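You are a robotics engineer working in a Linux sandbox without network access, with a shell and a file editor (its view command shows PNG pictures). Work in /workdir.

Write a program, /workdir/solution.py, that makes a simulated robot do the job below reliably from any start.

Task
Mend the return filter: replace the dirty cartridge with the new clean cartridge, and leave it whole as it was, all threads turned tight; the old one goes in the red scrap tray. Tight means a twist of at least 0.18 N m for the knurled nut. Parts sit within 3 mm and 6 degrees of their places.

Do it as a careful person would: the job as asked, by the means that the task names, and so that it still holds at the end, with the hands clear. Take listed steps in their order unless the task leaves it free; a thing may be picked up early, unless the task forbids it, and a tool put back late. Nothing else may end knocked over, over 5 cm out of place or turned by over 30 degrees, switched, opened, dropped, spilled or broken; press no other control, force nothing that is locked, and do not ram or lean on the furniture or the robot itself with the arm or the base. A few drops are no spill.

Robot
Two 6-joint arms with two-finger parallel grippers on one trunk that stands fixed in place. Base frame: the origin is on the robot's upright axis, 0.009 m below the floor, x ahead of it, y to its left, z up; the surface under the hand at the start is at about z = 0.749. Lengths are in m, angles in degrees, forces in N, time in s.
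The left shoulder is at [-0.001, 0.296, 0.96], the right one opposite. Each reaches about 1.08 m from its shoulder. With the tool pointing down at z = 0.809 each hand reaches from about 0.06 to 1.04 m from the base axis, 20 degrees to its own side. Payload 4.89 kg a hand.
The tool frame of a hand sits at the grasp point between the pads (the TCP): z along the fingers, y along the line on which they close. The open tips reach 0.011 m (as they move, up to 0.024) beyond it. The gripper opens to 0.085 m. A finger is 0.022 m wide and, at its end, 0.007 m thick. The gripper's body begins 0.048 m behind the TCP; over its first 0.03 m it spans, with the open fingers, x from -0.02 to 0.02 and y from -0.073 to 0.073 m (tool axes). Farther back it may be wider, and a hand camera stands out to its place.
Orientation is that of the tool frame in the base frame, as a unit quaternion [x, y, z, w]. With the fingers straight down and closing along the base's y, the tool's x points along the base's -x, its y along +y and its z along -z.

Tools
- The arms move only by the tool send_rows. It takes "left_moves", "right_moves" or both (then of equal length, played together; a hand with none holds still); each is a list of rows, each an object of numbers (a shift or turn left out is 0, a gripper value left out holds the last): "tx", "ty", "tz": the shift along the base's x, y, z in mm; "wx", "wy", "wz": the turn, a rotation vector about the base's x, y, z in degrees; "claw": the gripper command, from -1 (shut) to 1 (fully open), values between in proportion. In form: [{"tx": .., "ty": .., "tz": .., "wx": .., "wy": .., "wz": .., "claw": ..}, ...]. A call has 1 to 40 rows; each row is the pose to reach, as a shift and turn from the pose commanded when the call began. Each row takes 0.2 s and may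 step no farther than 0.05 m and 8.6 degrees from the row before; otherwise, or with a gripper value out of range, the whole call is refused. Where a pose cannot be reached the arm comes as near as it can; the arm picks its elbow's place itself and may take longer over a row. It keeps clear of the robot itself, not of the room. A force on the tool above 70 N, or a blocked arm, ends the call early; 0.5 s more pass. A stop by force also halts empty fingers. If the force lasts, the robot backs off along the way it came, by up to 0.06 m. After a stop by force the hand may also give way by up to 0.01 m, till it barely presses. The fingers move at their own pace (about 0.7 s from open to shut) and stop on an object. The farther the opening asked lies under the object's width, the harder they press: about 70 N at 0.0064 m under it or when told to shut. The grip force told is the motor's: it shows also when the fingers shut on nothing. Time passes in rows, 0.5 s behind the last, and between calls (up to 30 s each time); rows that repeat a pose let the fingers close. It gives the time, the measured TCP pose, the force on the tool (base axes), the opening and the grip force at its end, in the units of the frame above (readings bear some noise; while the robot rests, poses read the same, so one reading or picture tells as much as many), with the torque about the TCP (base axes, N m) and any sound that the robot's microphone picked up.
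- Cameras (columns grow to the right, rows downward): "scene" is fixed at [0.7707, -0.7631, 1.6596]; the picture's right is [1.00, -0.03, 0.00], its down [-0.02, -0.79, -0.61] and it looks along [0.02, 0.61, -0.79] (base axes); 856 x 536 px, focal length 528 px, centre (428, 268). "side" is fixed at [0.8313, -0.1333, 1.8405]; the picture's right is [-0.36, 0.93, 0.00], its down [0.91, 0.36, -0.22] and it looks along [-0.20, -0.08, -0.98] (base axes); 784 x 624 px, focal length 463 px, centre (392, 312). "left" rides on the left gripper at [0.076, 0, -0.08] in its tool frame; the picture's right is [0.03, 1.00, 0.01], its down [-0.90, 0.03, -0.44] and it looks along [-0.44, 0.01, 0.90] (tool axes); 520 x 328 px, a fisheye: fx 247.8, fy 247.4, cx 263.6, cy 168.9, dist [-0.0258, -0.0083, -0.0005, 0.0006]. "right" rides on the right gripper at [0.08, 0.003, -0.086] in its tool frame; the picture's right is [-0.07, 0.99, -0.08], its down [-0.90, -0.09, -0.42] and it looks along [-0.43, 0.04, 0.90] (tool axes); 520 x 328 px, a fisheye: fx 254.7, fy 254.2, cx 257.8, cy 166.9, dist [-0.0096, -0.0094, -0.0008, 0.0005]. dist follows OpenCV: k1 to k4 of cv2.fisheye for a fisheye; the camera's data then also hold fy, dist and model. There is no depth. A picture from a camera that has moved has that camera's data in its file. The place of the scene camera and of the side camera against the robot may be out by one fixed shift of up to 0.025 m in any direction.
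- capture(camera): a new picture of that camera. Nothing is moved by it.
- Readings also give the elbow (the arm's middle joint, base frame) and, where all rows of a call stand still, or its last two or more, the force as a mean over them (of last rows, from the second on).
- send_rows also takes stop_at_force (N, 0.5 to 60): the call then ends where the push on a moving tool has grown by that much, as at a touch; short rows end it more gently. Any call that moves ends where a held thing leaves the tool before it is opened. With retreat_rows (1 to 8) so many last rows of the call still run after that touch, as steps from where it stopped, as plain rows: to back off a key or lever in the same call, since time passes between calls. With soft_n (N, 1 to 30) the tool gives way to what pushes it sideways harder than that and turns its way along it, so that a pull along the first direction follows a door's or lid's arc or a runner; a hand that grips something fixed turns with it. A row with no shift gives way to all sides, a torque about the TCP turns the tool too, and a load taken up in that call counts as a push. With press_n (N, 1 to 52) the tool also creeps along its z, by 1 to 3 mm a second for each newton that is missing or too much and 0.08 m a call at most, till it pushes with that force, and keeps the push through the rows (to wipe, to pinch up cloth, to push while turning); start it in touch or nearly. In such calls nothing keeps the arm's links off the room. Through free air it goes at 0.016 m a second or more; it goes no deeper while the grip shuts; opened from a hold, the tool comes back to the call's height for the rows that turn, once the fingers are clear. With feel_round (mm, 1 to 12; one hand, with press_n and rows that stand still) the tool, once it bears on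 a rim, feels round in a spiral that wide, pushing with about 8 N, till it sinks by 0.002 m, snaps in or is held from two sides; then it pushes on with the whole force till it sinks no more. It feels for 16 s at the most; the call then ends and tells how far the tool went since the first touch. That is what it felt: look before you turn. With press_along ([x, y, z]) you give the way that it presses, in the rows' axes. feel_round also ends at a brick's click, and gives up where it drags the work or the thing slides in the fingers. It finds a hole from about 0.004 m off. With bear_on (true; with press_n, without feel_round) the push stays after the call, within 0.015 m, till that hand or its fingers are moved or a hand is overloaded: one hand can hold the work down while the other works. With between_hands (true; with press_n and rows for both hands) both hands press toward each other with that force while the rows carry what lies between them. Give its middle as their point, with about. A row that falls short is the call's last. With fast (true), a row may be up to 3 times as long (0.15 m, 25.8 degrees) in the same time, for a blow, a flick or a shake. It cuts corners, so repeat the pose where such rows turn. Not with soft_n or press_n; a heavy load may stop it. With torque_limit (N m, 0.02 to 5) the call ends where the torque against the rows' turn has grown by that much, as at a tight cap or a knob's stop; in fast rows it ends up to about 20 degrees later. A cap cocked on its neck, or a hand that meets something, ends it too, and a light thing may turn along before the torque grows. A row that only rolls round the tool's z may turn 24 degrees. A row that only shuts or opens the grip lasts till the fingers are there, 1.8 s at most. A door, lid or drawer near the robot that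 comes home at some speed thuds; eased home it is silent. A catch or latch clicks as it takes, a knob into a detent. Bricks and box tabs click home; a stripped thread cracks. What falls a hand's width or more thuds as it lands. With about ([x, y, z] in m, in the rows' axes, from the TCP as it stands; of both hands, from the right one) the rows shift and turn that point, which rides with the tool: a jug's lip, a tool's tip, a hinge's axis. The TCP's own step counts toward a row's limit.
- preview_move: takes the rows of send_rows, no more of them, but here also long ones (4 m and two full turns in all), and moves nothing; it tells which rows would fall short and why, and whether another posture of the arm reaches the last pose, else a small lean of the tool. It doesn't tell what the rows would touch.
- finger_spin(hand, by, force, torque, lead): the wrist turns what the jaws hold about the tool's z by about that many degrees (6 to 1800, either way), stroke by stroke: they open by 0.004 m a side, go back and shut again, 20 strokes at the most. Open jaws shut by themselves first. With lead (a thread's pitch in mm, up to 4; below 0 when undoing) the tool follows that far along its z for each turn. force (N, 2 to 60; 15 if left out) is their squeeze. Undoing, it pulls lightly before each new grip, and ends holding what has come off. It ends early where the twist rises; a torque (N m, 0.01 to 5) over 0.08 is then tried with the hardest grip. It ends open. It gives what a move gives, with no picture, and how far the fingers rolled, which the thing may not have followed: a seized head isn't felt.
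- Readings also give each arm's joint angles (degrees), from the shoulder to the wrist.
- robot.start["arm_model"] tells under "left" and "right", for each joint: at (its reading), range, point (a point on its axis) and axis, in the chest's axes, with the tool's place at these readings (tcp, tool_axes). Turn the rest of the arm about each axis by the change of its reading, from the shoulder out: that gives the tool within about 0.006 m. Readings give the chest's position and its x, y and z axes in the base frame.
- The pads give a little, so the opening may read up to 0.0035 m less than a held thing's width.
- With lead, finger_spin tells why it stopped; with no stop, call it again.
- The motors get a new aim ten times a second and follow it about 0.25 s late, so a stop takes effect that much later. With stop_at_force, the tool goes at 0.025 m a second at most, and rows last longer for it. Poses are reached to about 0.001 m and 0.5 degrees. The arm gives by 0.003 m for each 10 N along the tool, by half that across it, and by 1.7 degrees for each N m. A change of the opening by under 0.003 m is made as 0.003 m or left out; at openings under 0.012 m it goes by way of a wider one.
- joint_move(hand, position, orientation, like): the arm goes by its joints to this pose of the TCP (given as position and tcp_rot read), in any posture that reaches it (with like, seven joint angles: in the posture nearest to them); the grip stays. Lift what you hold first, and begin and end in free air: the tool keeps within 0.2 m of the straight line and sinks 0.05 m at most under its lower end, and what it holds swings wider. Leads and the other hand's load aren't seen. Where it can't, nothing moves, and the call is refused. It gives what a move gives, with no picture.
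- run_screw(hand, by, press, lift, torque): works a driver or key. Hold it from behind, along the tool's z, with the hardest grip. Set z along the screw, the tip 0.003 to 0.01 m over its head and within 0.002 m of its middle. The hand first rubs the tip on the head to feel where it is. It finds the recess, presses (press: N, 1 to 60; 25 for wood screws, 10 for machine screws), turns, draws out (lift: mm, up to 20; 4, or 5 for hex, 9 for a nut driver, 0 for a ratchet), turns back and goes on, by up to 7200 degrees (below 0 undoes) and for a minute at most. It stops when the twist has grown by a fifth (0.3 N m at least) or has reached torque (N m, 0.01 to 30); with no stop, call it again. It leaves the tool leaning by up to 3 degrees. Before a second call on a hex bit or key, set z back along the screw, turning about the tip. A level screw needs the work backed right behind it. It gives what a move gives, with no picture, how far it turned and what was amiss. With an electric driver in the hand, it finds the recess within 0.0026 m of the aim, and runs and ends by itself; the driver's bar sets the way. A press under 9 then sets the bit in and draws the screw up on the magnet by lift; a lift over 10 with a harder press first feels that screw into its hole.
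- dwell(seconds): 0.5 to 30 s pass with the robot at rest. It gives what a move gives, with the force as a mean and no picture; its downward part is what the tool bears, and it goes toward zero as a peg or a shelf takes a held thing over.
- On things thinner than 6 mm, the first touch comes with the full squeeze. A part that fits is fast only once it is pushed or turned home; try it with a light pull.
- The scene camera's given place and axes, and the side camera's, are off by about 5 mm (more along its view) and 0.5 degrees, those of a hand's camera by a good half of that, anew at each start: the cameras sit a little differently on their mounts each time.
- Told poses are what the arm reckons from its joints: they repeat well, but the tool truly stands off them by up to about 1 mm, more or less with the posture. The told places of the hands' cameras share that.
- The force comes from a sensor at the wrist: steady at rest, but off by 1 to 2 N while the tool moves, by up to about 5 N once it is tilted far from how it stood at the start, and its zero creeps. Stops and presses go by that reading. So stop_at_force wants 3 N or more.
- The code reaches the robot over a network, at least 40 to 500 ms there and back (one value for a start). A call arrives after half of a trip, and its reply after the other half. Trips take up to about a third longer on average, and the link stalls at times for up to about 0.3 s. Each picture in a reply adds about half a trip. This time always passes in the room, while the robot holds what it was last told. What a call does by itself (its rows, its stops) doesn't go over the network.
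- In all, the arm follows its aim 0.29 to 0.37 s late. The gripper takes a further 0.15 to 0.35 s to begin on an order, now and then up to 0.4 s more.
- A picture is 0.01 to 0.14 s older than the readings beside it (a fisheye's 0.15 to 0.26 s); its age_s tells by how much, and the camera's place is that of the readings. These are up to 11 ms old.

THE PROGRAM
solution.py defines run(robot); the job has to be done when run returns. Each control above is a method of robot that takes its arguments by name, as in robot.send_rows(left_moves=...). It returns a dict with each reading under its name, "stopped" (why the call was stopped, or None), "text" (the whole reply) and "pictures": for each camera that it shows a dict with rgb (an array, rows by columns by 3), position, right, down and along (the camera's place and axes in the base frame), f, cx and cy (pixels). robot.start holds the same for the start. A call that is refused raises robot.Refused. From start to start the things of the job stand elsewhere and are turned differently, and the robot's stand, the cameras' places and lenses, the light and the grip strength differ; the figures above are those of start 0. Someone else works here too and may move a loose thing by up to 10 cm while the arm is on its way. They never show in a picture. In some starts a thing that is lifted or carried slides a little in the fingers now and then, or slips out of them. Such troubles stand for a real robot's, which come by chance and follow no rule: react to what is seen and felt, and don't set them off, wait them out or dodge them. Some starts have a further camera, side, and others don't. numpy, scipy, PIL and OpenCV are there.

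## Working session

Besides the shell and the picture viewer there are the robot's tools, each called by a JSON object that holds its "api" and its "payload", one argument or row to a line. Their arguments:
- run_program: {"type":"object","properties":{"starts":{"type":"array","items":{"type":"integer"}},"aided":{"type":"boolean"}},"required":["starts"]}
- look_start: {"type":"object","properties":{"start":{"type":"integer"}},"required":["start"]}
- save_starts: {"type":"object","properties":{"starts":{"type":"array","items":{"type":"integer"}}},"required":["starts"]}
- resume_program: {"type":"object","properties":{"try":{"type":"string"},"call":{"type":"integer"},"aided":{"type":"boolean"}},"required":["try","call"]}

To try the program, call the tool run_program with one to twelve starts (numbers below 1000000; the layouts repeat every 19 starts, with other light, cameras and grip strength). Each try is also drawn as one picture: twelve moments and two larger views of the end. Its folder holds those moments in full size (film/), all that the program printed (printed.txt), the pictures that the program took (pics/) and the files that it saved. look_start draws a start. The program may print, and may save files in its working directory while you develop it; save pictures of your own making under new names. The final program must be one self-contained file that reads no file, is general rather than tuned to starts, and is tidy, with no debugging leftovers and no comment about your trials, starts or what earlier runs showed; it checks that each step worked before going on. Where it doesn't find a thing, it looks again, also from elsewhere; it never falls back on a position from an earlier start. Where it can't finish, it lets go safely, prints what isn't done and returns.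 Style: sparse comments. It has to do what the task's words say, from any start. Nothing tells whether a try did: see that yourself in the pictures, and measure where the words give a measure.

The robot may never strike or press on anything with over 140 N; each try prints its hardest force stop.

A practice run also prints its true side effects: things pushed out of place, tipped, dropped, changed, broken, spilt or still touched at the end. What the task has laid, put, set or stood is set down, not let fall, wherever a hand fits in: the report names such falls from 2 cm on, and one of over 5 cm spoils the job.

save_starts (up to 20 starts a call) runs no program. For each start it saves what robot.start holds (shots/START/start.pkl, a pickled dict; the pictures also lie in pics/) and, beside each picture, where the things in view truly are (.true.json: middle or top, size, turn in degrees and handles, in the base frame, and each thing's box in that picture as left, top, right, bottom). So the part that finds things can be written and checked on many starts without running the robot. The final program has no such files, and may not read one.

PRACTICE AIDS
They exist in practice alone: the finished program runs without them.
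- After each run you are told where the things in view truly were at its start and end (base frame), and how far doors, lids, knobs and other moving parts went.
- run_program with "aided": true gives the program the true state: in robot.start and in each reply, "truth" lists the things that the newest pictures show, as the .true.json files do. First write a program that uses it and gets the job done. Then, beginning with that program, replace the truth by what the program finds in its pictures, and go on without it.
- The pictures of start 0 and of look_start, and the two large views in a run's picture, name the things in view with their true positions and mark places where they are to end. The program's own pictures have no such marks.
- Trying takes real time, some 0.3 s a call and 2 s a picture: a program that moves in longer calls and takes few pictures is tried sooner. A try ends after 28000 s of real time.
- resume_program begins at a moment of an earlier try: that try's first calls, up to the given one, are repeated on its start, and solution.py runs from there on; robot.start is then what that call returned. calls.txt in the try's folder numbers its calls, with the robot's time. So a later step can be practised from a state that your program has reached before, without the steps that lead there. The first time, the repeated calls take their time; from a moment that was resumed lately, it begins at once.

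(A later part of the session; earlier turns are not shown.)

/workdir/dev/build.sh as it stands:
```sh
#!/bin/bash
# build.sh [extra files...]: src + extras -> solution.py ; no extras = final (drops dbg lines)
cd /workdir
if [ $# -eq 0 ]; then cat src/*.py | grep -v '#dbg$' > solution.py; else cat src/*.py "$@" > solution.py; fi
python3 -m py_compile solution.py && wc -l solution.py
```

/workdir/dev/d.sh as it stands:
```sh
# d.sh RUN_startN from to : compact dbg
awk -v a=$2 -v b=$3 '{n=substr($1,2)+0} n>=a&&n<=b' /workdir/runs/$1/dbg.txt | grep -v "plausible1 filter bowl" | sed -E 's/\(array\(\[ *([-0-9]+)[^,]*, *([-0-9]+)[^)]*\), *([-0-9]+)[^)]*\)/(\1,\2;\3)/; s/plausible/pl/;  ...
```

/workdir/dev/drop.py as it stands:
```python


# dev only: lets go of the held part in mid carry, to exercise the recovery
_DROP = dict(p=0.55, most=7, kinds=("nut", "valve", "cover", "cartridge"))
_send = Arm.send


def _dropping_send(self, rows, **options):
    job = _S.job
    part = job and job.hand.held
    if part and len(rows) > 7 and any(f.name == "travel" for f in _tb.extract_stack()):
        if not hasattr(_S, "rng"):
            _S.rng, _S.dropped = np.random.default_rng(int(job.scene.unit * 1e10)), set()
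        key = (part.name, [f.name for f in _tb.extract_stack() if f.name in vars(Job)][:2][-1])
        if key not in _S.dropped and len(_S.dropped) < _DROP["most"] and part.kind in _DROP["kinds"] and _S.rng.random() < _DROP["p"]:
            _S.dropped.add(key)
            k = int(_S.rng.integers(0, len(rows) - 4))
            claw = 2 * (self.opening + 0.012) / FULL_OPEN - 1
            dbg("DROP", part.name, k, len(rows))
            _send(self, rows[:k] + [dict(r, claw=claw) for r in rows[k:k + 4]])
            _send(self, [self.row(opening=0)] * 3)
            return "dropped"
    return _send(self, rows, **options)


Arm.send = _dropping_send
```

```bash
cd /workdir && cat src/40_arm.py src/55_survey.py
```

```text
DOWN = turn(Y, 180)
FULL_OPEN = 0.085
LINK_RADIUS = 0.044
ROW_KEYS = ("tx", "ty", "tz", "wx", "wy", "wz")


def pointing(yaw, lean=0.0):
    """Fingers down with the camera behind them, seen along `yaw`; `lean` swings the tips forward."""
    return turn(Z, yaw) @ turn(Y, -lean) @ DOWN


def swing_and_yaw(R):
    axis = np.cross(-Z, R[:, 2])
    swing = axis / (norm(axis) + 1e-12) * np.degrees(np.arctan2(norm(axis), -R[2, 2]))
    return swing, bearing(turn(swing, -1.0) @ -R[:, 0])


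def tip_reach(opening):
    return float(np.interp(opening, [0, 0.025, 0.045, 0.065, 0.085], [0.0237, 0.0238, 0.0218, 0.0177, 0.011]))


@lru_cache(maxsize=64)
def hand_shape(opening, whole=True):
    half, tip = opening / MM / 2, tip_reach(opening) / MM
    pads = [(box(11.5, 5, 0, side * (half + 4)), tip - 40, tip + 0.5) for side in (-1, 1)]
    links = [(box(15, 14, 0, side * (half + 14)), -50, tip - 33) for side in (-1, 1)]
    body = [(box(38, 60), -80, -52)] + whole * [(box(20, 73), -78, -48), (box(38, 28, 70), -130, -72)]
    return Shape(pads + links + body, spacing=50)


class Linkage:
    """The arm's geometry: where its links lie for a tool pose."""

    def __init__(self, start, hand):
        model = start["arm_model"][hand]
        point, across = np.array(model["point"]), np.array(model["axis"][1])
        self.base = point[0] + start["chest position"]
        self.fore_side, self.wrist_side = (point[[3, 5]] - point[0]) @ across
        flat = point - np.outer(point @ across, across)
        self.upper, self.fore = norm(flat[3] - flat[1]), norm(flat[4] - flat[3])
        to_tool = np.array(model["tcp"]) - point[5]
        self.knuckle = abs(to_tool @ model["axis"][5])
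        self.hand = np.sqrt(to_tool @ to_tool - self.knuckle ** 2)

    def azimuth(self, point):
        d = (point - self.base)[:2]
        return bearing(d) - np.degrees(np.arcsin(np.clip(self.wrist_side / norm(d), -1, 1)))

    def solve(self, tool):
        """Gives the elbow's bend, the wrist's roll and points along forearm and wrist, or None out of reach."""
        along = tool.R[:, 2]
        wrist = tool.p - self.hand * along
        ahead = heading(self.azimuth(wrist))
        across = np.cross(Z, ahead)
        knuckle = np.cross(along, across)
        if norm(knuckle) < 0.4:
            return None
        knuckle /= norm(knuckle)
        inner = wrist - self.knuckle * knuckle
        out, up = (inner - self.base) @ ahead, inner[2] - self.base[2]
        cosine = (out ** 2 + up ** 2 - self.upper ** 2 - self.fore ** 2) / (2 * self.upper * self.fore)
        if not -0.9 < cosine < 1:
            return None
        bend = np.arccos(cosine)
        rise = np.arctan2(up, out) + np.arctan2(self.fore * np.sin(bend), self.upper + self.fore * cosine)
        elbow = self.base + self.upper * (ahead * np.cos(rise) + Z * np.sin(rise))
        outer = inner + across * (self.fore_side - self.wrist_side)
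        links = [(elbow + across * self.fore_side, outer), (outer - 0.04 * np.sign(self.wrist_side) * across, inner),
                 (inner - 0.025 * knuckle, wrist + 0.01 * knuckle), (wrist - 0.02 * along, tool.p - 0.09 * along)]
        roll = np.degrees(np.arctan2(-tool.R[:, 1] @ knuckle, -tool.R[:, 0] @ knuckle))
        return np.degrees(bend), roll, np.concatenate([np.linspace(a, b, 12) for a, b in links])

    def reaches(self, tool, least_bend=18.0, most_roll=164.0):
        found = self.solve(tool)
        return found is not None and found[0] > least_bend and abs(found[1]) <= most_roll

    def within_reach(self, tool):
        back = heading(bearing(self.base - tool.p))
        nearer = (tool.shifted(back * by) for by in np.arange(0, 1, 0.004))
        return next((pose for pose in nearer if self.reaches(pose, 8, 180)), tool)

    def unwound(self, tool):
        """The tool's swing and yaw, the yaw counted within the wrist's range."""
        swing, yaw = swing_and_yaw(tool.R)
        across = heading(self.azimuth(tool.backed(self.hand).p) + 90)
        middle = bearing(turn(swing, -1.0) @ np.cross(tool.R[:, 2], across))
        return swing, middle + wrap(yaw - middle)

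    def way(self, start, goal, shares):
        (swing0, yaw0), (swing1, yaw1) = self.unwound(start), self.unwound(goal)
        length, angle = norm(goal.p - start.p), abs(yaw1 - yaw0) + norm(swing1 - swing0)
        return [Pose(start.p + f * (goal.p - start.p),
                     turn(swing0 + f * (swing1 - swing0), 1.0) @ pointing(yaw0 + f * (yaw1 - yaw0)))
                for f in shares(length, angle)]


def even(length, angle):
    return np.linspace(0, 1, 2 + int(length / 0.012 + angle / 8))


def eased(length, angle, stride):
    count = int(np.ceil(max(length / stride, angle / 8.0, 0.5))) + 2
    steps = np.minimum(np.minimum(np.arange(1, count + 1), np.arange(count, 0, -1)), 3)
    return np.cumsum(steps) / steps.sum()


class Arm:
    def __init__(self, robot, hand):
        self.robot, self.hand = robot, hand
        self.reading = robot.start
        self.linkage = Linkage(robot.start, hand)
        self.mount = np.zeros(6)
        self.gains = white_balance(robot.start["pictures"][hand])

    @property
    def tool(self):
        return Pose(self.reading[self.hand + "_position"],
                    Rotation.from_quat(self.reading[self.hand + "_tcp_rot"]).as_matrix())

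    @property
    def opening(self):
        return self.reading[self.hand + "_gripper_width"]

    @property
    def force(self):
        return np.array(self.reading[self.hand + "_ft_force"])

    def order(self, control, **options):
        """Calls a control that moves the arm; gives the reason if it stopped early."""
        try:
            self.reading = control(**options)
        except self.robot.Refused as why:
            raise Setback(f"a move was refused: {why}") from why
        dbg_reply(self, {k: v for k, v in options.items() if "moves" not in k and k != "hand"})  #dbg
        return self.reading["stopped"] or ""

    def send(self, rows, **options):
        return self.order(self.robot.send_rows, **{self.hand + "_moves": rows}, **options)

    def spin(self, **options):
        return self.order(self.robot.finger_spin, hand=self.hand, **options)

    @staticmethod
    def row(shift=np.zeros(3), spin=np.zeros(3), opening=None):
        row = dict(zip(ROW_KEYS, map(float, np.r_[shift / MM, spin])))
        if opening is not None:
            row["claw"] = float(np.clip(2 * opening / FULL_OPEN - 1, -1, 1))
        return row

    def move(self, *goals, opening=None, stride=0.03):
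        """Runs through the goals on straight lines; gives the reason if it was stopped."""
        origin, poses = self.tool, []
        for start, goal in zip((origin,) + goals, goals):
            if not poses or norm(goal.p - start.p) > MM or norm(rotvec(goal.R @ start.R.T)) > 0.5:
                poses += self.linkage.way(start, goal, partial(eased, stride=stride))
        while poses:
            rows = []
            while poses and len(rows) < 40 and norm(rotvec(poses[0].R @ origin.R.T)) < 170:
                last = self.linkage.within_reach(poses.pop(0))
                rows.append(self.row(last.p - origin.p, rotvec(last.R @ origin.R.T), opening))
            origin = last
            if self.send(rows) or norm(self.tool.p - last.p) > 0.008:
                return self.reading["stopped"] or "it fell short"
        return ""

    def withdraw(self, bench_z):
        rest = at_height(self.linkage.base + X * 0.36, bench_z + 0.45)
        self.move(Pose(at_height(self.tool.p, rest[2]), DOWN), Pose(rest, DOWN))

    def settle(self, goal, tolerance=0.45 * MM):
        """Corrects by small hops, since the joints ignore the tiniest steps."""
        for _ in range(5):
            error, twist = goal.p - self.tool.p, rotvec(goal.R @ self.tool.R.T)
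            if norm(error[:2]) < tolerance and abs(error[2]) < 2 * tolerance and norm(twist) < 0.35:
                return
            if norm(error) > 0.01 or norm(twist) > 3:
                stopped = self.move(goal)
            else:
                gain = 0.7 if norm(error) < 1.5 * MM else 1.0
                stopped = self.send([self.row(gain * error + Z * hop * MM, 0.7 * twist) for hop in (4, 4, 0, 0)])
            if stopped:
                return
            tolerance += 0.07 * MM

    def feel(self, shift, force=5.0, step=2.5 * MM):
        """Moves slowly until it meets something; tells whether it was stopped."""
        count = int(np.clip(np.ceil(norm(shift) / step), 1, 39))
        rows = [self.row(shift * (k + 1) / count) for k in range(count)]
        return bool(self.send(rows + rows[-1:], stop_at_force=force))

    def grip(self, opening):
        self.send([self.row(opening=opening)] * 3)

    def look(self):
        picture = self.robot.capture(camera=self.hand)["pictures"][self.hand]
        return View(picture, self.gains, self.tool, self.mount, [(hand_shape(self.opening, False), self.tool)])


BENCH_Z = 0.749
LOOKOUT = 0.37


def wide_views(robot, arms):
    pictures = robot.start["pictures"]
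    yield from (View(pictures[name]) for name in ("scene", "side") if name in pictures)
    for arm in arms:
        arm.withdraw(BENCH_Z)
    yield View(robot.capture(camera="scene")["pictures"]["scene"])
    for arm in arms:
        for across in (0.0, 0.6, 1.2):
            arm.move(Pose([0.55, across * arm.linkage.base[1], BENCH_Z + LOOKOUT], DOWN))
            yield arm.look()
        arm.withdraw(BENCH_Z)


def look_over(arm, guess):
    ahead = arm.linkage.azimuth(guess)
    above = Pose(guess + Z * LOOKOUT, turn(Z, ahead))
    arm.move(Pose(at_height(arm.tool.p, above.p[2]), arm.tool.R), opening=FULL_OPEN)
    views = []
    for offset in ((-0.2, -0.25, 0), (0.08, -0.28, 0), (0.08, 0, 0), (-0.16, 0.27, 0), (-0.25, 0, 0), (0, 0, 0)):
        goal = Pose(above(offset), pointing(ahead))
        arm.move(arm.linkage.within_reach(goal))
        views.append(arm.look())
    return views


def touch_board(arm, board, view, guess):
    """Feels the board's height on a bare spot well away from the filter."""
    def cost(tool):
        if not arm.linkage.reaches(tool.shifted(Z * 0.2)):
            return np.inf
        away, links = norm(tool.p - guess), arm.linkage.solve(tool)[2]
        return board.risk(links - Z * 0.04) + 0.05 * away - min(board.at(bare, tool.p), 0.06, away - 0.11)

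    bare = board.depth(view.laid_out(is_green(view.smooth), board.grid))
    down = min((Pose(spot + Z * 0.055, pointing(arm.linkage.azimuth(spot))) for spot in board.spots(guess)), key=cost)
    arm.move(down.shifted(Z * 0.2), down, opening=0.025)
    touched = arm.feel(-Z * 0.06)
    z = arm.tool.p[2] - tip_reach(arm.opening)
    arm.move(down.shifted(Z * 0.12))
    if not touched:
        raise Failed("the board was not felt")
    return z


def survey(arm, guess):
    """Measures the board, the filter and the hand camera's mount."""
    high = look_over(arm, guess)
    guess = at_height(guess, touch_board(arm, Board(high, guess), high[-1], guess))
    for view in high[::-1]:
        housing = match_bolts(view, guess, 0.98, 0.06)
        if housing is None:
            continue
        ahead = arm.linkage.azimuth(housing.p)
        housing, close = Pose(housing.p, turn(Z, ahead + wrap(housing.yaw - ahead, 180))), []
        for side, lean in ((0, 0), (90, 0), (0, -25), (-90, 0)):
            yaw = housing.yaw + side
            goal = Pose(housing.p + Z * 0.17 + heading(yaw) * 0.035, pointing(yaw, lean))
            if arm.linkage.reaches(goal):
                arm.move(goal, opening=FULL_OPEN)
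                close.append(arm.look())
        housing, size, arm.mount, agreeing = calibrate(high + close, housing)
        dbg("calibrated", housing.p, housing.yaw, size, arm.mount / MM, agreeing)  #dbg
        if agreeing >= 14:
            return Scene(Board(high, housing.p), housing, size), high[-1:]
    raise Failed("the filter could not be measured")


def get_ready(robot):
    """Finds the filter, draws the farther arm back and surveys the work with the nearer one."""
    arms = [Arm(robot, hand) for hand in ("right", "left")]
    for view in wide_views(robot, arms):
        guess = spot_housing(view, BENCH_Z)
        if guess is not None:
            worker, idle = sorted(arms, key=lambda arm: norm(guess - arm.linkage.base))
            idle.withdraw(BENCH_Z)
            try:
                return worker, *survey(worker, guess)
            except Failed as why:
                print(f"Looking again: {why}.")
    raise Failed("the filter was not found")
```

```bash
cd /workdir && cp solution.py bak/solution_019_final.py && sed -i 's/p=0.55, most=7/p=0.4, most=3/' dev/drop.py && bash dev/build.sh dev/dbg.py dev/hook.py dev/drop.py
```

```text
1833 solution.py
```

{"api": "run_program", "payload": {
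  "starts": [57,58,59,60,61,62,63,64,65,66,67,68],
  "aided": true
}}

```text
start 57: the program ran to its end; ended at 854 s after 226 calls; force stops 0; side effects: rf old was dropped, not set down; rf nut0 was dropped, not set down; picture: runs/019_start57/film.png
truly, at the start (base frame, m): clean cartridge middle [0.913, -0.3, 0.791], turned -46.0 degrees; filter cover middle [0.741, -0.187, 0.85], turned -47.0 degrees; knurled nut middle [0.696, -0.14, 0.835], turned 72.0 degrees; knurled nut middle [0.784, -0.235, 0.834], turned 86.0 degrees; red scrap tray top [0.993, -0.431, 0.761], turned -47.0 degrees; water jug middle [0.593, -0.327, 0.804], turned 155.0 degrees; filter bowl middle [0.74, -0.188, 0.796], turned -47.0 degrees
truly, at the end (base frame, m): clean cartridge middle [0.917, -0.299, 0.791], turned -47.0 degrees; bypass valve middle [0.73, 0.023, 0.77], turned -45.0 degrees; filter cover middle [0.831, -0.058, 0.789], turned -47.0 degrees; knurled nut middle [0.707, -0.055, 0.765], turned 102.0 degrees; knurled nut middle [0.948, -0.284, 0.77], turned 92.0 degrees; dirty cartridge middle [0.632, -0.477, 0.771], turned -121.0 degrees; red scrap tray top [0.993, -0.431, 0.761], turned -47.0 degrees; return filter board middle [0.915, -0.244, 0.753], turned -47.0 degrees; filter bowl middle [0.74, -0.188, 0.796], turned -47.0 degrees; red scrap tray middle [0.993, -0.431, 0.773], turned -47.0 degrees; leaflet middle [1.106, -0.027, 0.882], turned -46.0 degrees; water jug middle [0.593, -0.327, 0.804], turned 155.0 degrees
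Trying again: the near nut slipped out of the fingers.
Trying again: the far nut slipped out of the fingers.
Trying again: the dirty cartridge slipped out of the fingers.
Stopped: the dirty cartridge was not found. Not done: scrap the dirty cartridge, fit the clean cartridge, fit the bypass valve, fit the cover, screw on the near nut, screw on the far nut.
cpu 34.386633103

start 58: the program ran to its end; ended at 1529 s after 407 calls; force stops 0; side effects: none; picture: runs/019_start58/film.png
truly, at the start (base frame, m): clean cartridge middle [0.933, -0.319, 0.784], turned -40.0 degrees; filter cover middle [0.748, -0.228, 0.842], turned -40.0 degrees; knurled nut middle [0.699, -0.187, 0.827], turned -40.0 degrees; knurled nut middle [0.797, -0.27, 0.828], turned 136.0 degrees; red scrap tray top [1.028, -0.439, 0.755], turned -40.0 degrees; degreaser spray bottle middle [0.812, 0.217, 0.877], turned 63.0 degrees; water jug middle [0.678, -0.483, 0.797], turned 142.0 degrees
truly, at the end (base frame, m): clean cartridge middle [0.747, -0.229, 0.802], turned 10.0 degrees; filter cover middle [0.748, -0.228, 0.842], turned -40.0 degrees; knurled nut middle [0.699, -0.188, 0.827], turned -167.0 degrees; knurled nut middle [0.796, -0.27, 0.827], turned 22.0 degrees; dirty cartridge middle [1.028, -0.439, 0.788], turned 119.0 degrees; red scrap tray top [1.028, -0.439, 0.755], turned -40.0 degrees; filter bowl middle [0.747, -0.229, 0.789], turned -40.0 degrees; return filter board middle [0.928, -0.263, 0.746], turned -40.0 degrees; water jug middle [0.678, -0.483, 0.797], turned 142.0 degrees; red scrap tray middle [1.028, -0.439, 0.766], turned -40.0 degrees; leaflet middle [1.105, -0.039, 0.875], turned -41.0 degrees
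Trying again: the bypass valve slipped out of the fingers.
Trying again: the far nut slipped out of the fingers.
cpu 37.185390218

start 59: the program ran to its end; ended at 1543 s after 349 calls; force stops 0; side effects: none; picture: runs/019_start59/film.png
truly, at the start (base frame, m): clean cartridge middle [0.927, -0.27, 0.783], turned -43.0 degrees; filter cover middle [0.746, -0.171, 0.841], turned -43.0 degrees; knurled nut middle [0.699, -0.128, 0.825], turned -42.0 degrees; knurled nut middle [0.793, -0.215, 0.827], turned -129.0 degrees; red scrap tray top [1.017, -0.394, 0.753], turned -43.0 degrees
truly, at the end (base frame, m): clean cartridge middle [0.741, -0.171, 0.8], turned 3.0 degrees; filter cover middle [0.741, -0.172, 0.841], turned -44.0 degrees; knurled nut middle [0.695, -0.127, 0.825], turned 146.0 degrees; knurled nut middle [0.787, -0.216, 0.825], turned 121.0 degrees; dirty cartridge middle [1.018, -0.394, 0.787], turned -130.0 degrees; red scrap tray top [1.017, -0.394, 0.753], turned -43.0 degrees; filter bowl middle [0.741, -0.171, 0.787], turned -44.0 degrees; return filter board middle [0.925, -0.214, 0.745], turned -43.0 degrees; red scrap tray middle [1.017, -0.394, 0.764], turned -43.0 degrees; leaflet middle [1.098, 0.011, 0.874], turned -45.0 degrees
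Trying again: the near nut slipped out of the fingers.
Trying again: the cover slipped out of the fingers.
Trying again: the cover slipped out of the fingers.
Trying again: the near nut is not where it should be.
cpu 33.669301657

start 60: the program ran to its end; ended at 1037 s after 264 calls; force stops 0; side effects: none; picture: runs/019_start60/film.png
truly, at the start (base frame, m): clean cartridge middle [0.936, -0.275, 0.785], turned -41.0 degrees; filter cover middle [0.754, -0.18, 0.84], turned -42.0 degrees; knurled nut middle [0.707, -0.14, 0.826], turned 158.0 degrees; knurled nut middle [0.8, -0.221, 0.826], turned -82.0 degrees; red scrap tray top [1.029, -0.397, 0.756], turned -41.0 degrees; filter bowl middle [0.753, -0.18, 0.789], turned -41.0 degrees; motor oil bottle middle [0.749, 0.33, 0.858], turned -153.0 degrees
truly, at the end (base frame, m): clean cartridge middle [0.753, -0.181, 0.802], turned 8.0 degrees; filter cover middle [0.753, -0.181, 0.84], turned -42.0 degrees; knurled nut middle [0.707, -0.141, 0.825], turned 151.0 degrees; knurled nut middle [0.799, -0.222, 0.825], turned -67.0 degrees; dirty cartridge middle [1.006, -0.378, 0.789], turned 121.0 degrees; red scrap tray top [1.029, -0.397, 0.756], turned -41.0 degrees; filter bowl middle [0.753, -0.181, 0.789], turned -41.0 degrees; return filter board middle [0.933, -0.219, 0.748], turned -41.0 degrees; red scrap tray middle [1.029, -0.397, 0.766], turned -41.0 degrees; leaflet middle [1.134, -0.014, 0.877], turned -43.0 degrees
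Trying again: the near nut slipped out of the fingers.
Trying again: the far nut slipped out of the fingers.
Trying again: the cover slipped out of the fingers.
Trying again: the bypass valve is not where it should be.
cpu 18.357960544

start 61: the program ran to its end; ended at 858 s after 225 calls; force stops 0; side effects: rf nut1 was dropped, not set down; picture: runs/019_start61/film.png
truly, at the start (base frame, m): clean cartridge middle [0.898, 0.125, 0.776], turned 4.0 degrees; filter cover middle [0.702, 0.062, 0.835], turned 4.0 degrees; knurled nut middle [0.637, 0.058, 0.819], turned 4.0 degrees; knurled nut middle [0.766, 0.067, 0.821], turned -142.0 degrees; red scrap tray top [1.05, 0.105, 0.746], turned 4.0 degrees; soap dispenser middle [0.536, 0.421, 0.817], turned -180.0 degrees; filter bowl middle [0.702, 0.062, 0.781], turned 4.0 degrees
truly, at the end (base frame, m): clean cartridge middle [0.919, 0.324, 0.764], turned 48.0 degrees; bypass valve middle [0.832, 0.152, 0.755], turned -9.0 degrees; filter cover middle [0.552, 0.152, 0.774], turned 34.0 degrees; knurled nut middle [0.552, 0.073, 0.75], turned -46.0 degrees; knurled nut middle [0.816, 0.086, 0.75], turned -50.0 degrees; dirty cartridge middle [1.05, 0.105, 0.781], turned 0.0 degrees; red scrap tray top [1.05, 0.105, 0.746], turned 4.0 degrees; soap dispenser middle [0.536, 0.421, 0.817], turned -180.0 degrees; leaflet middle [0.861, 0.446, 0.867], turned 4.0 degrees; filter bowl middle [0.702, 0.062, 0.781], turned 4.0 degrees; return filter board middle [0.855, 0.163, 0.738], turned 4.0 degrees
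Trying again: the far nut slipped out of the fingers.
Trying again: the clean cartridge slipped out of the fingers.
Stopped: the clean cartridge was not found. Not done: fit the clean cartridge, fit the bypass valve, fit the cover, screw on the near nut, screw on the far nut.
cpu 29.784844326

start 62: the program ran to its end; ended at 1219 s after 283 calls; force stops 0; side effects: none; picture: runs/019_start62/film.png
truly, at the start (base frame, m): clean cartridge middle [0.943, -0.232, 0.773], turned -42.0 degrees; filter cover middle [0.762, -0.134, 0.83], turned -43.0 degrees; knurled nut middle [0.715, -0.091, 0.815], turned -43.0 degrees; knurled nut middle [0.809, -0.177, 0.815], turned 50.0 degrees; red scrap tray top [1.034, -0.356, 0.743], turned -42.0 degrees; two-way radio middle [0.623, 0.306, 0.823], turned -162.0 degrees; water jug middle [0.716, -0.448, 0.786], turned -110.0 degrees; degreaser spray bottle middle [0.823, 0.36, 0.866], turned -97.0 degrees; filter bowl middle [0.762, -0.134, 0.777], turned -42.0 degrees
truly, at the end (base frame, m): clean cartridge middle [0.762, -0.134, 0.79], turned 23.0 degrees; filter cover middle [0.762, -0.135, 0.83], turned -43.0 degrees; knurled nut middle [0.714, -0.091, 0.815], turned -173.0 degrees; knurled nut middle [0.809, -0.178, 0.815], turned 165.0 degrees; dirty cartridge middle [1.011, -0.336, 0.776], turned 114.0 degrees; red scrap tray top [1.034, -0.356, 0.743], turned -42.0 degrees; filter bowl middle [0.761, -0.134, 0.777], turned -43.0 degrees; return filter board middle [0.941, -0.176, 0.735], turned -42.0 degrees; water jug middle [0.716, -0.448, 0.786], turned -110.0 degrees; red scrap tray middle [1.034, -0.356, 0.753], turned -42.0 degrees; leaflet middle [1.088, 0.078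, 0.863], turned -43.0 degrees
Trying again: the bypass valve slipped out of the fingers.
Trying again: the near nut slipped out of the fingers.
cpu 17.056543786

start 63: the program ran to its end; ended at 1490 s after 394 calls; force stops 0; side effects: none; picture: runs/019_start63/film.png
truly, at the start (base frame, m): clean cartridge middle [0.925, -0.263, 0.782], turned -39.0 degrees; filter cover middle [0.737, -0.178, 0.841], turned -39.0 degrees; knurled nut middle [0.686, -0.137, 0.827], turned -164.0 degrees; knurled nut middle [0.789, -0.219, 0.826], turned -108.0 degrees; red scrap tray top [1.023, -0.38, 0.751], turned -39.0 degrees; motor oil bottle middle [0.598, -0.367, 0.852], turned -57.0 degrees
truly, at the end (base frame, m): clean cartridge middle [0.737, -0.178, 0.8], turned -85.0 degrees; filter cover middle [0.738, -0.178, 0.841], turned -38.0 degrees; knurled nut middle [0.685, -0.137, 0.825], turned 130.0 degrees; knurled nut middle [0.788, -0.219, 0.825], turned 171.0 degrees; dirty cartridge middle [1.012, -0.393, 0.786], turned -121.0 degrees; red scrap tray top [1.023, -0.38, 0.751], turned -39.0 degrees; filter bowl middle [0.737, -0.178, 0.786], turned -38.0 degrees; motor oil bottle middle [0.598, -0.367, 0.852], turned -57.0 degrees; return filter board middle [0.918, -0.207, 0.743], turned -39.0 degrees; red scrap tray middle [1.023, -0.38, 0.762], turned -39.0 degrees; leaflet middle [1.071, 0.032, 0.872], turned -41.0 degrees; motor oil bottle middle [0.669, 0.342, 0.852], turned -132.0 degrees
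Trying again: the far nut slipped out of the fingers.
Trying again: the bypass valve slipped out of the fingers.
Trying again: the clean cartridge slipped out of the fingers.
cpu 35.649015169

start 64: the program ran to its end; ended at 1315 s after 363 calls; force stops 0; side effects: none; picture: runs/019_start64/film.png
truly, at the start (base frame, m): clean cartridge middle [0.955, -0.242, 0.776], turned -40.0 degrees; filter cover middle [0.769, -0.153, 0.832], turned -40.0 degrees; knurled nut middle [0.721, -0.114, 0.817], turned -40.0 degrees; knurled nut middle [0.817, -0.193, 0.817], turned 112.0 degrees; red scrap tray top [1.051, -0.361, 0.746], turned -40.0 degrees; spray can middle [0.605, -0.294, 0.834], turned 97.0 degrees
truly, at the end (base frame, m): clean cartridge middle [0.768, -0.153, 0.793], turned -4.0 degrees; filter cover middle [0.768, -0.153, 0.832], turned 141.0 degrees; knurled nut middle [0.72, -0.114, 0.817], turned -151.0 degrees; knurled nut middle [1.002, -0.004, 0.747], turned 45.0 degrees; dirty cartridge middle [1.052, -0.36, 0.779], turned 75.0 degrees; red scrap tray top [1.051, -0.361, 0.746], turned -40.0 degrees; leaflet middle [1.112, 0.045, 0.867], turned -42.0 degrees; return filter board middle [0.949, -0.186, 0.739], turned -40.0 degrees; red scrap tray middle [1.051, -0.361, 0.757], turned -40.0 degrees; filter bowl middle [0.768, -0.153, 0.78], turned -39.0 degrees
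Trying again: the far nut slipped out of the fingers.
Trying again: the bypass valve slipped out of the fingers.
Trying again: the cover slipped out of the fingers.
Trying again: the cover slipped out of the fingers.
Trying again: the far nut is not where it should be.
Stopped: the far nut lies where the hand cannot take it. Not done: screw on the far nut.
cpu 45.783174775

start 65: the program ran to its end; ended at 1642 s after 421 calls; force stops 0; side effects: none; picture: runs/019_start65/film.png
truly, at the start (base frame, m): clean cartridge middle [0.887, -0.368, 0.78], turned -50.0 degrees; filter cover middle [0.72, -0.248, 0.837], turned -50.0 degrees; knurled nut middle [0.679, -0.199, 0.821], turned -50.0 degrees; knurled nut middle [0.761, -0.296, 0.821], turned -50.0 degrees; red scrap tray top [0.961, -0.502, 0.75], turned -50.0 degrees
truly, at the end (base frame, m): clean cartridge middle [0.72, -0.248, 0.797], turned 6.0 degrees; filter cover middle [0.72, -0.249, 0.837], turned -50.0 degrees; knurled nut middle [0.679, -0.2, 0.821], turned 177.0 degrees; knurled nut middle [0.761, -0.296, 0.821], turned -162.0 degrees; dirty cartridge middle [0.96, -0.503, 0.784], turned -159.0 degrees; red scrap tray top [0.961, -0.502, 0.75], turned -50.0 degrees; filter bowl middle [0.72, -0.248, 0.784], turned -50.0 degrees; return filter board middle [0.892, -0.312, 0.742], turned -50.0 degrees; red scrap tray middle [0.961, -0.502, 0.761], turned -50.0 degrees; leaflet middle [1.04, -0.052, 0.871], turned -51.0 degrees
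Trying again: the near nut slipped out of the fingers.
Trying again: the dirty cartridge slipped out of the fingers.
Trying again: the cover slipped out of the fingers.
Trying again: the near nut slipped out of the fingers.
Trying again: the near nut is not where it should be.
cpu 42.640280359

start 66: the program ran to its end; ended at 1376 s after 309 calls; force stops 0; side effects: none; picture: runs/019_start66/film.png
truly, at the start (base frame, m): clean cartridge middle [0.937, -0.238, 0.783], turned -45.0 degrees; filter cover middle [0.76, -0.133, 0.842], turned -45.0 degrees; knurled nut middle [0.714, -0.087, 0.827], turned -7.0 degrees; knurled nut middle [0.806, -0.178, 0.828], turned 176.0 degrees; red scrap tray top [1.023, -0.365, 0.753], turned -45.0 degrees; filter bowl middle [0.76, -0.133, 0.788], turned -45.0 degrees
truly, at the end (base frame, m): clean cartridge middle [0.759, -0.132, 0.801], turned 16.0 degrees; filter cover middle [0.76, -0.134, 0.842], turned -45.0 degrees; knurled nut middle [0.714, -0.087, 0.826], turned 167.0 degrees; knurled nut middle [0.806, -0.179, 0.826], turned -25.0 degrees; dirty cartridge middle [1.024, -0.365, 0.787], turned 120.0 degrees; red scrap tray top [1.023, -0.365, 0.753], turned -45.0 degrees; filter bowl middle [0.76, -0.133, 0.788], turned -45.0 degrees; return filter board middle [0.937, -0.181, 0.745], turned -45.0 degrees; red scrap tray middle [1.023, -0.365, 0.763], turned -45.0 degrees; leaflet middle [1.106, 0.058, 0.874], turned -44.0 degrees; gear pump middle [0.829, -0.533, 0.802], turned 7.0 degrees
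Trying again: the far nut slipped out of the fingers.
Trying again: the cover slipped out of the fingers.
Trying again: the near nut slipped out of the fingers.
cpu 26.835788588

start 67: the program ran to its end; ended at 1650 s after 413 calls; force stops 0; side effects: none; picture: runs/019_start67/film.png
truly, at the start (base frame, m): clean cartridge middle [0.947, -0.299, 0.784], turned -42.0 degrees; filter cover middle [0.766, -0.201, 0.839], turned -42.0 degrees; knurled nut middle [0.721, -0.16, 0.825], turned 167.0 degrees; knurled nut middle [0.811, -0.243, 0.824], turned -42.0 degrees; red scrap tray top [1.038, -0.422, 0.755], turned -42.0 degrees; soap dispenser middle [0.747, 0.265, 0.826], turned -71.0 degrees; filter bowl middle [0.766, -0.201, 0.788], turned -42.0 degrees
truly, at the end (base frame, m): clean cartridge middle [0.766, -0.202, 0.8], turned 3.0 degrees; filter cover middle [0.765, -0.201, 0.839], turned -44.0 degrees; knurled nut middle [0.721, -0.159, 0.824], turned 174.0 degrees; knurled nut middle [0.809, -0.244, 0.824], turned 60.0 degrees; dirty cartridge middle [1.013, -0.4, 0.788], turned 114.0 degrees; red scrap tray top [1.038, -0.422, 0.755], turned -42.0 degrees; filter bowl middle [0.765, -0.202, 0.788], turned -44.0 degrees; return filter board middle [0.945, -0.242, 0.747], turned -42.0 degrees; red scrap tray middle [1.038, -0.422, 0.767], turned -42.0 degrees; leaflet middle [1.161, -0.063, 0.876], turned -41.0 degrees
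Trying again: the bypass valve slipped out of the fingers.
Trying again: the near nut slipped out of the fingers.
cpu 51.964271246

start 68: the program ran to its end; ended at 1236 s after 304 calls; force stops 0; side effects: none; picture: runs/019_start68/film.png
truly, at the start (base frame, m): clean cartridge middle [0.914, -0.148, 0.783], turned 3.0 degrees; filter cover middle [0.717, -0.209, 0.842], turned 3.0 degrees; knurled nut middle [0.652, -0.213, 0.828], turned -138.0 degrees; knurled nut middle [0.782, -0.205, 0.826], turned 3.0 degrees; red scrap tray top [1.066, -0.17, 0.753], turned 3.0 degrees; spray can middle [0.467, -0.453, 0.84], turned -113.0 degrees; filter bowl middle [0.717, -0.209, 0.788], turned 3.0 degrees
truly, at the end (base frame, m): clean cartridge middle [0.718, -0.209, 0.801], turned 12.0 degrees; filter cover middle [0.718, -0.209, 0.842], turned 3.0 degrees; knurled nut middle [0.653, -0.213, 0.826], turned -76.0 degrees; knurled nut middle [0.783, -0.206, 0.826], turned 162.0 degrees; dirty cartridge middle [1.034, -0.172, 0.788], turned 4.0 degrees; red scrap tray top [1.066, -0.17, 0.753], turned 3.0 degrees; filter bowl middle [0.718, -0.209, 0.788], turned 3.0 degrees; return filter board middle [0.872, -0.11, 0.745], turned 3.0 degrees; red scrap tray middle [1.066, -0.17, 0.765], turned 3.0 degrees; leaflet middle [0.775, 0.166, 0.874], turned 5.0 degrees
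Trying again: the near nut slipped out of the fingers.
Trying again: the cover slipped out of the fingers.
Trying again: the dirty cartridge slipped out of the fingers.
Trying again: the dirty cartridge is not where it should be.
cpu 19.162476691
```

```bash
cd /workdir && grep -n "DROP\|SETBACK" runs/019_start61/dbg.txt | cut -c1-150; bash dev/d.sh 019_start61 140 230 | tail -60
```

```text
26:#73 DROP far nut 10 20
27:#75 SETBACK the far nut slipped out of the fingers
67:#145 DROP clean cartridge 16 26
68:#147 SETBACK the clean cartridge slipped out of the fingers
#143 round clean cartridge [0.5 -0.11 -0.29] (0,-0;0) risk 0
#144 take clean cartridge 0.0432 0.04034 0.04534 [0.0005 0 0.071]
#145 DROP clean cartridge 16 26
#147 SETBACK the clean cartridge slipped out of the fingers
#155 rise -1.604
#155 pl3 clean cartridge [0.7017 0.0625 0.7923] yaw 3.8 tilt 0 0.1927 [0.055 0] | err [-217.3 -261.5   28.3] T 48.0 tilt 90
#164 fits 90:0.16 90:0.15 90:0.13 0:0.12
#164 free clean cartridge [0.7013 0.0684 0.8176] yaw 9.3 tilt 96 0.1961 | err [-217.7 -255.6   53.6] T 48.0 tilt 90
#164 pl3 clean cartridge [0.7042 0.0666 0.8240] yaw -170.9 tilt 90 0.1626 [0.1 0.14] | err [-214.8 -257.4   60. ] T 48.0 tilt 90
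#171 fits 90:0.26 0:0.20 90:0.15 0:0.15 90:0.14 0:0.13
#171 free clean cartridge [0.7406 0.0651 0.7817] yaw -2.3 tilt 11 0.2828 | err [-178.4 -258.9   17.7] T 48.0 tilt 90
#171 pl3 clean cartridge [0.6541 0.0532 0.7740] yaw 96.8 tilt 90 0.2611 [0.09 0.07] | err [-264.9 -270.8   10. ] T 48.0 tilt 90
#178 fits 90:0.20 90:0.20 90:0.19 0:0.14 0:0.14 0:0.13
#178 free clean cartridge [0.6958 0.0607 0.8232] yaw 15.9 tilt 94 0.2221 | err [-223.2 -263.3   59.2] T 48.0 tilt 90
#178 pl3 clean cartridge [0.6969 0.0603 0.8240] yaw 13.2 tilt 90 0.2005 [0.14 0.13] | err [-222.1 -263.7   60. ] T 48.0 tilt 90
#187 fits 90:0.14 90:0.14 0:0.13 90:0.11
#187 free clean cartridge [0.5469 0.4099 0.7685] yaw 3.6 tilt 14 0.292 | err [-372.1   85.9    4.5] T 48.0 tilt 90
#187 pl3 clean cartridge [0.5469 0.4099 0.7685] yaw 3.6 tilt 14 0.292 [0.46 0.14] | err [-372.1   85.9    4.5] T 48.0 tilt 90
#194 fits 90:0.25 90:0.24 0:0.21 90:0.18
#194 free clean cartridge [0.7171 0.5917 0.7459] yaw 171.9 tilt 69 0.3211 | err [-201.9  267.7  -18.1] T 48.0 tilt 90
#194 pl3 clean cartridge [0.7142 0.5771 0.7553] yaw 172.0 tilt 90 0.2496 [0.2 0] | err [-204.8  253.1   -8.7] T 48.0 tilt 90
#205 fits 0:0.41 90:0.21 90:0.17 90:0.17
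#205 free clean cartridge [0.9023 -0.1437 0.7681] yaw -3.7 tilt 2 0.4074 | err [ -16.7 -467.7    4.1] T 48.0 tilt 90
#205 pl3 clean cartridge [0.9026 -0.1441 0.7682] yaw 0.0 tilt 0 0.407 [0.077 0] | err [ -16.4 -468.1    4.2] T 48.0 tilt 90
#212 fits 90:0.17 90:0.17 0:0.15 90:0.14
#212 free clean cartridge [0.8890 -0.2527 0.7673] yaw -44.7 tilt 88 0.2075 | err [ -30.  -576.7    3.3] T 48.0 tilt 90
#212 pl3 clean cartridge [0.8966 -0.2601 0.7553] yaw -49.6 tilt 90 0.166 [0.8 0] | err [ -22.4 -584.1   -8.7] T 48.0 tilt 90
#224 fits 0:0.34 90:0.20 90:0.20 90:0.19
#224 free clean cartridge [0.5544 0.4220 0.7647] yaw -0.5 tilt 2 0.3539 | err [-364.6   98.     0.7] T 48.0 tilt 90
#224 pl3 clean cartridge [0.5548 0.4199 0.7682] yaw 0.0 tilt 0 0.3433 [0.46 0.19] | err [-364.2   95.9    4.2] T 48.0 tilt 90
```

```bash
cd /workdir && cat src/50_scene.py
```

```text
TRAY_RIM, TRAY_FLOOR, BOARD_THICKNESS = 30, 4, 8
SEATS = {"cartridge": BOWL_FLOOR, "valve": BOWL_FLOOR + CARTRIDGE_TOP - VALVE_STUB, "cover": FLANGE_TOP,
         "nut": FLANGE_TOP + COVER_FLANGE}
# The least turn about its axis after which a thing is the same again; round things have none.
SYMMETRY = {"housing": 180, "tray": 180, "cover": 180, "valve": 60}
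# The tilts, about its own x, at which a thing can rest.
RESTS = {"nut": (0, 45, 90, 180), "valve": (0, 54, 101, 180), "cartridge": (0, 90), "cover": (0, 95), "housing": (0,)}
# Roughly how many square mm a thing covers.
AREAS = {"nut": 500, "valve": 650, "cartridge": 2600, "cover": 7000, "housing": 18000, "tray": 19000}
# What a fit has to show: the least edge support and share of the thing's colour, and the greatest share of green.
LIKENESS = {"nut": (0.48, 0.15, 0.35), "valve": (0.45, 0.15, 0.35), "cartridge": (0.42, 0.1, 0.3),
            "cover": (0.48, 0.15, 0.2), "housing": (0.48, 0, 0.3)}


class Thing:
    def __init__(self, name, kind, shape, seat=None):
        self.name, self.kind, self.shape, self.seat = name, kind, shape, seat
        self.pose, self.rise = None, 0.0
        self.seated, self.missing, self.certain = False, True, False

    @property
    def solid(self):
        return self.shape, self.pose

    @property
    def middle(self):
        return self.pose(self.shape.middle)

    @property
    def small(self):
        return self.kind in ("nut", "valve")

    def spin(self, pose):
        return (Z,) if self.kind in SYMMETRY or 20 < pose.tilt < 160 else ()

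    def orientations(self, tilt):
        yaws = range(0, 360 if tilt % 180 else SYMMETRY.get(self.kind, 1), 15 if self.small else 10)
        rolls = (0, 30) if (self.kind, tilt) == ("valve", 54) else (0,)
        return [turn(Z, yaw) @ turn(X, tilt) @ turn(Z, roll) for yaw in yaws for roll in rolls]

    def lost(self, how):
        """Marks the thing as to be looked for; gives the setback to raise."""
        self.seated, self.missing = False, True
        return Setback(f"the {self.name} {how}")


def tray_shape(length, width):
    x, y = length / 2, width / 2
    walls = [box(1.5, y, side * (x - 1.5)) for side in (-1, 1)] + [box(x, 1.5, 0, side * (y - 1.5)) for side in (-1, 1)]
    return Shape([(box(x, y), 0, TRAY_FLOOR)] + [(wall, 0, TRAY_RIM) for wall in walls], spacing=5)


def colour_of(kind, view):
    """The pixels that have the colour by which such a thing is told from others."""
    rgb = view.smooth
    if kind in SYMMETRY:
        return is_brass(rgb) if kind == "valve" else is_orange(rgb)
    green = is_green(rgb)
    dark = (rgb.max(2) < 0.9 * np.median(rgb[green][:, 1] if green.sum() > 500 else rgb)) & ~green & ~is_orange(rgb)
    return dark | is_cream(rgb) if kind == "cartridge" else dark


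class Scene:
    """Where the things of the job are."""

    def __init__(self, board, housing, size):
        def part(name, kind, x=0.0):
            return Thing(name, kind, make_shape(kind, size), Pose(np.array([x, 0, SEATS[kind]]) * self.unit))

        self.board, self.unit = board, size * MM
        self.housing = Thing("filter bowl", "housing", make_shape("housing", size))
        self.tray = Thing("scrap tray", "tray", None)
        fitted = [part("near nut", "nut", -STUD_X), part("far nut", "nut", STUD_X), part("cover", "cover"),
                  part("bypass valve", "valve"), part("dirty cartridge", "cartridge")]
        self.things = [self.housing, self.tray, part("clean cartridge", "cartridge"), *fitted]
        for thing in fitted:
            thing.seated, thing.missing, thing.certain = True, False, True
        self.place(self.housing, housing)

    def __getitem__(self, name):
        return next(thing for thing in self.things if thing.name == name)

    def place(self, thing, pose):
        thing.pose, thing.missing = pose, False
        for part in self.things:
            if thing is self.housing and part.seated:
                part.pose = pose * part.seat

    def seat(self, part):
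        return self.housing.pose * part.seat

    def may_be_seated(self, thing):
        if not (thing.pose and thing.seat) or norm((thing.pose.p - self.seat(thing).p)[:2]) > 0.1:
            return False
        return not any(other.seated and norm(other.seat.p - thing.seat.p) < MM for other in self.things)

    def solids(self, *but):
        return [thing.solid for thing in self.things
                if not (thing in but or thing.missing or thing.seated and self.housing.missing)]

    def ground(self, points):
        return self.board.z - BOARD_THICKNESS * MM * (self.board.inset(points) < -3 * MM)

    @property
    def tray_half(self):
        return self.tray.shape.prisms[0][0].max(0)

    def in_tray(self, thing):
        inside = self.tray.pose.inverse()(thing.pose(thing.shape.skin))
        return bool((np.abs(inside[:, :2]) < self.tray_half).all())

    def room(self, solids, *but):
        """How far the solids stay from the bench and from the things on it."""
        skin = np.concatenate([pose(shape.skin) for shape, pose in solids])
        low, high = skin.min(0) - [0.05, 0.05, 0.1], skin.max(0) + 0.05
        near = [(shape, pose) for shape, pose in self.solids(*but)
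                if ((pose(shape.skin) > low) & (pose(shape.skin) < high)).all(1).any()]
        return min([(skin[:, 2] - self.ground(skin)).min()] + [gap(one, other) for one in solids for other in near])

    def link_room(self, points, *but):
        low = points[points[:, 2] < self.board.z + 0.22]
        if not len(low):
            return 1.0
        apart = [low[:, 2] - self.board.z] + [shape.distance(pose, low) for shape, pose in self.solids(*but)]
        return np.min(apart) - LINK_RADIUS - 5 * MM

    def plausible(self, thing, pose, support, views):
        """Whether a fit has enough edges for it, and the thing's colour rather than the board's within them."""
        counts = np.array([0, 0, 1])
        for view in views:
            inner = thing.shape.silhouette(pose, view) & view.uncovered()
            counts += [colour_of(thing.kind, view)[inner].sum(), is_green(view.smooth)[inner].sum(), inner.sum()]
        dbg_pose(f"plausible{len(views)}", thing, pose, support, counts[:2] / counts[2])  #dbg
        edges, colour, green = LIKENESS[thing.kind]
        edges += 0.1 * (self.board.inset(pose.p) < -0.03)
        green += 0.35 * (len(views) == 1)
        return support > edges and counts[0] >= colour * counts[2] and counts[1] < green * counts[2]

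    def confirm(self, thing, view):
        """Refines the place of a thing that should be in the view; tells whether it is there."""
        if thing.seated:
            return self.confirm_seated(thing, [view])
        if thing is self.tray:
            return self.confirm_tray(view)
        starts = [thing.pose] + [thing.pose.shifted(heading(a) * 5 * MM) for a in range(0, 360, 60)]
        for tried in (starts[:1], starts):
            pose, support = best_fit(thing.shape, tried, [view], spin=thing.spin(thing.pose), others=self.solids(thing))
            if support > 0.65:
                break
        if not self.plausible(thing, pose, support, [view]):
            return False
        self.place(thing, pose)
        return True

    def confirm_seated(self, part, views):
        seat, others = self.seat(part), self.solids(part)
        rises = np.array([0, 4, 8] if part.kind == "nut" else [0]) * MM
        starts = [seat.turned(yaw).shifted(Z * rise) for rise in rises
                  for yaw in ((0, 20, -20) if part.kind == "valve" else (0,))]
        pose, _ = best_fit(part.shape, starts, views, slide=(Z,), spin=part.spin(seat), others=others)
        closest = fit_edges(part.shape, pose, views, others=others, reaches=(2, 1.5))
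        part.rise = pose.p[2] - seat.p[2]
        dbg("rise", part.rise / MM)  #dbg
        if not self.plausible(part, *closest, views) or np.abs(part.rise - rises).min() > 3.5 * MM:
            return False
        part.seated = True
        self.place(part, Pose(seat.p, pose.R))
        return True

    def confirm_tray(self, view):
        """Whether no board shows just inside the tray's outline, and no tray just outside it."""
        wrong = []
        for margin, z, test in ((-8 * MM, TRAY_RIM * MM, is_green), (10 * MM, 0, is_orange)):
            points = self.tray.pose(Shape.trace(box(*self.tray_half + margin), z, 3 * MM)[0])
            wrong.extend(test(view.sample(view.smooth, view.project(points)))[view.sees(points, self.solids())])
        dbg("tray check", len(wrong), np.mean(wrong))  #dbg
        return len(wrong) > 30 and np.mean(wrong) < 0.06

    def hints(self, thing, view):
        """Where the view suggests the thing to be, the likeliest first: on the board or on what stands before that."""
        colour, solids = colour_of(thing.kind, view), self.solids(thing)
        middle = (thing.shape.height if thing.shape else TRAY_RIM * MM) / 2
        on_board = self.board.inset(view.on_plane(np.indices(colour.shape[::-1]).T, self.board.z)) > 6 * MM
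        unknown = view.uncovered(solids)
        masks = [colour & (view.uncovered() if thing.kind == "valve" else unknown),
                 unknown & (colour | on_board & ~is_green(view.smooth))]
        found = []
        for blob, centre in (item for mask in masks for item in blobs(opened(mask, 1), 25)):
            spot, *raised = (view.on_plane(centre, self.board.z + middle + level) for level in (0, 0.065, 0.095))
            ratio = blob.sum() * (norm(spot - view.eye) / MM / view.focal[0]) ** 2 / AREAS[thing.kind]
            astray = max(-self.board.inset(spot), 0)
            cluttered = astray > 0.01 and self.board.at(self.board.to_clutter, spot) == 0
            if 0.2 < ratio < 3 and astray < 0.3 and colour[blob].mean() > 0.15 and not cluttered:
                moved = norm((spot - thing.middle)[:2]) if thing.pose else 0.0
                perches = [p for p in raised if thing.small and any(s.distance(pose, p) < 0.025 for s, pose in solids)]
                found.append((abs(np.log(ratio)) + (astray > 0) + 5 * (astray + moved), [spot] + perches))
        return [spots for _, spots in cheapest_first(found)]

    def footholds(self, thing, spot):
        """Points on the free level surfaces round the spot."""
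        flat = plane_grid(at_height(spot, 0), 0.025 + thing.shape.radius / 3, 1.5 * MM).reshape(-1, 3)
        points, solids = [flat + Z * self.ground(flat)[:, None]], self.solids(thing)
        for shape, pose in solids:
            for top in {top for _, _, top in shape.prisms if shape.radius > 0.018 and pose.tilt < 5}:
                level = flat + Z * (pose.p[2] + top)
                points.append(level[shape.distance(pose, level - Z * MM) < -0.5 * MM])
        points = np.concatenate(points)
        for shape, pose in solids:
            points = points[shape.distance(pose, points + Z * 3 * MM) > 0]
        return points

    def recognise(self, thing, spots, views):
        """Tries to make the thing out near the spots, however it may lie; gives its pose and their support."""
        if thing is self.tray:
            return self.measure_tray(spots[0], views)
        shape, others = thing.shape, self.solids(thing)
        maps = [edge_maps(view, others, 3 if thing.small else 5) for view in views]
        grounds = [points for points in (self.footholds(thing, spot) for spot in spots) if len(points)]
        fits = []
        for tilt in RESTS[thing.kind]:
            swept = [sweep(shape, R, points, views, maps) for R in thing.orientations(tilt) for points in grounds]
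            for start, _ in sorted(swept, key=lambda fit: -fit[1])[:3]:
                fits.append(fit_edges(shape, start, views, spin=thing.spin(start), others=others))
        fits.sort(key=lambda fit: -fit[1])
        dbg("fits", *[f"{p.tilt:.0f}:{s:.2f}" for p, s in fits])  #dbg
        if fits and thing.seat:
            pose, support = best_fit(shape, [start for start, _ in fits[:4]], views, slide=(X, Y, Z), spin=(X, Y, Z),
                                     others=others, reaches=(6, 5, 4, 3, 3, 2, 2, 1.5))
            dbg_pose("free", thing, pose, support)  #dbg
            if support > fits[0][1] + 0.08:
                fits = [(pose, support)]
        if fits and thing.kind == "nut" and fits[0][0].tilt < 80:
            # A nut with its collar up shows all the edges of an upright one, and more.
            flipped = fits[0][0] * Pose(Z * sum(shape.prisms[1][1:]), turn(X, 180))
            pose, support = fit_edges(shape, flipped, views, (X, Y, Z), (X, Y), others)
            dbg_pose("flip", thing, pose, support - fits[0][1])  #dbg
            if support > fits[0][1] - 0.1:
                fits = [(pose, support)]
        return fits[0] if fits and self.plausible(thing, *fits[0], views) else (None, 0.0)

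    def measure_tray(self, spot, views):
        grid = plane_grid(at_height(spot, self.board.z), 0.2, MM)
        votes = np.zeros(grid.shape[:2])
        for view in views:
            near = norm(view.on_plane(np.indices(view.rgb.shape[1::-1]).T, spot[2]) - spot) < 0.05
            red = blobs(is_orange(view.smooth) & view.uncovered(self.solids()), 500)
            for blob in [blob for blob, _ in red if near[blob].any()][:1]:
                votes += np.all([view.laid_out(filled(blob), grid + Z * z * MM) for z in (TRAY_FLOOR, TRAY_RIM)], 0)
        cells = np.float32(grid[votes >= 2][:, :2] / MM)
        if len(cells) < 0.5 * AREAS["tray"]:
            return None, 0.0
        (x, y), (length, width), yaw = cv2.minAreaRect(cells)
        dbg("tray", x, y, length, width, yaw, len(cells) / length / width)  #dbg
        if len(cells) < 0.85 * length * width:
            return None, 0.0
        self.tray.shape = tray_shape(length, width)
        return Pose([x * MM, y * MM, self.board.z], turn(Z, yaw)), 1.0
```

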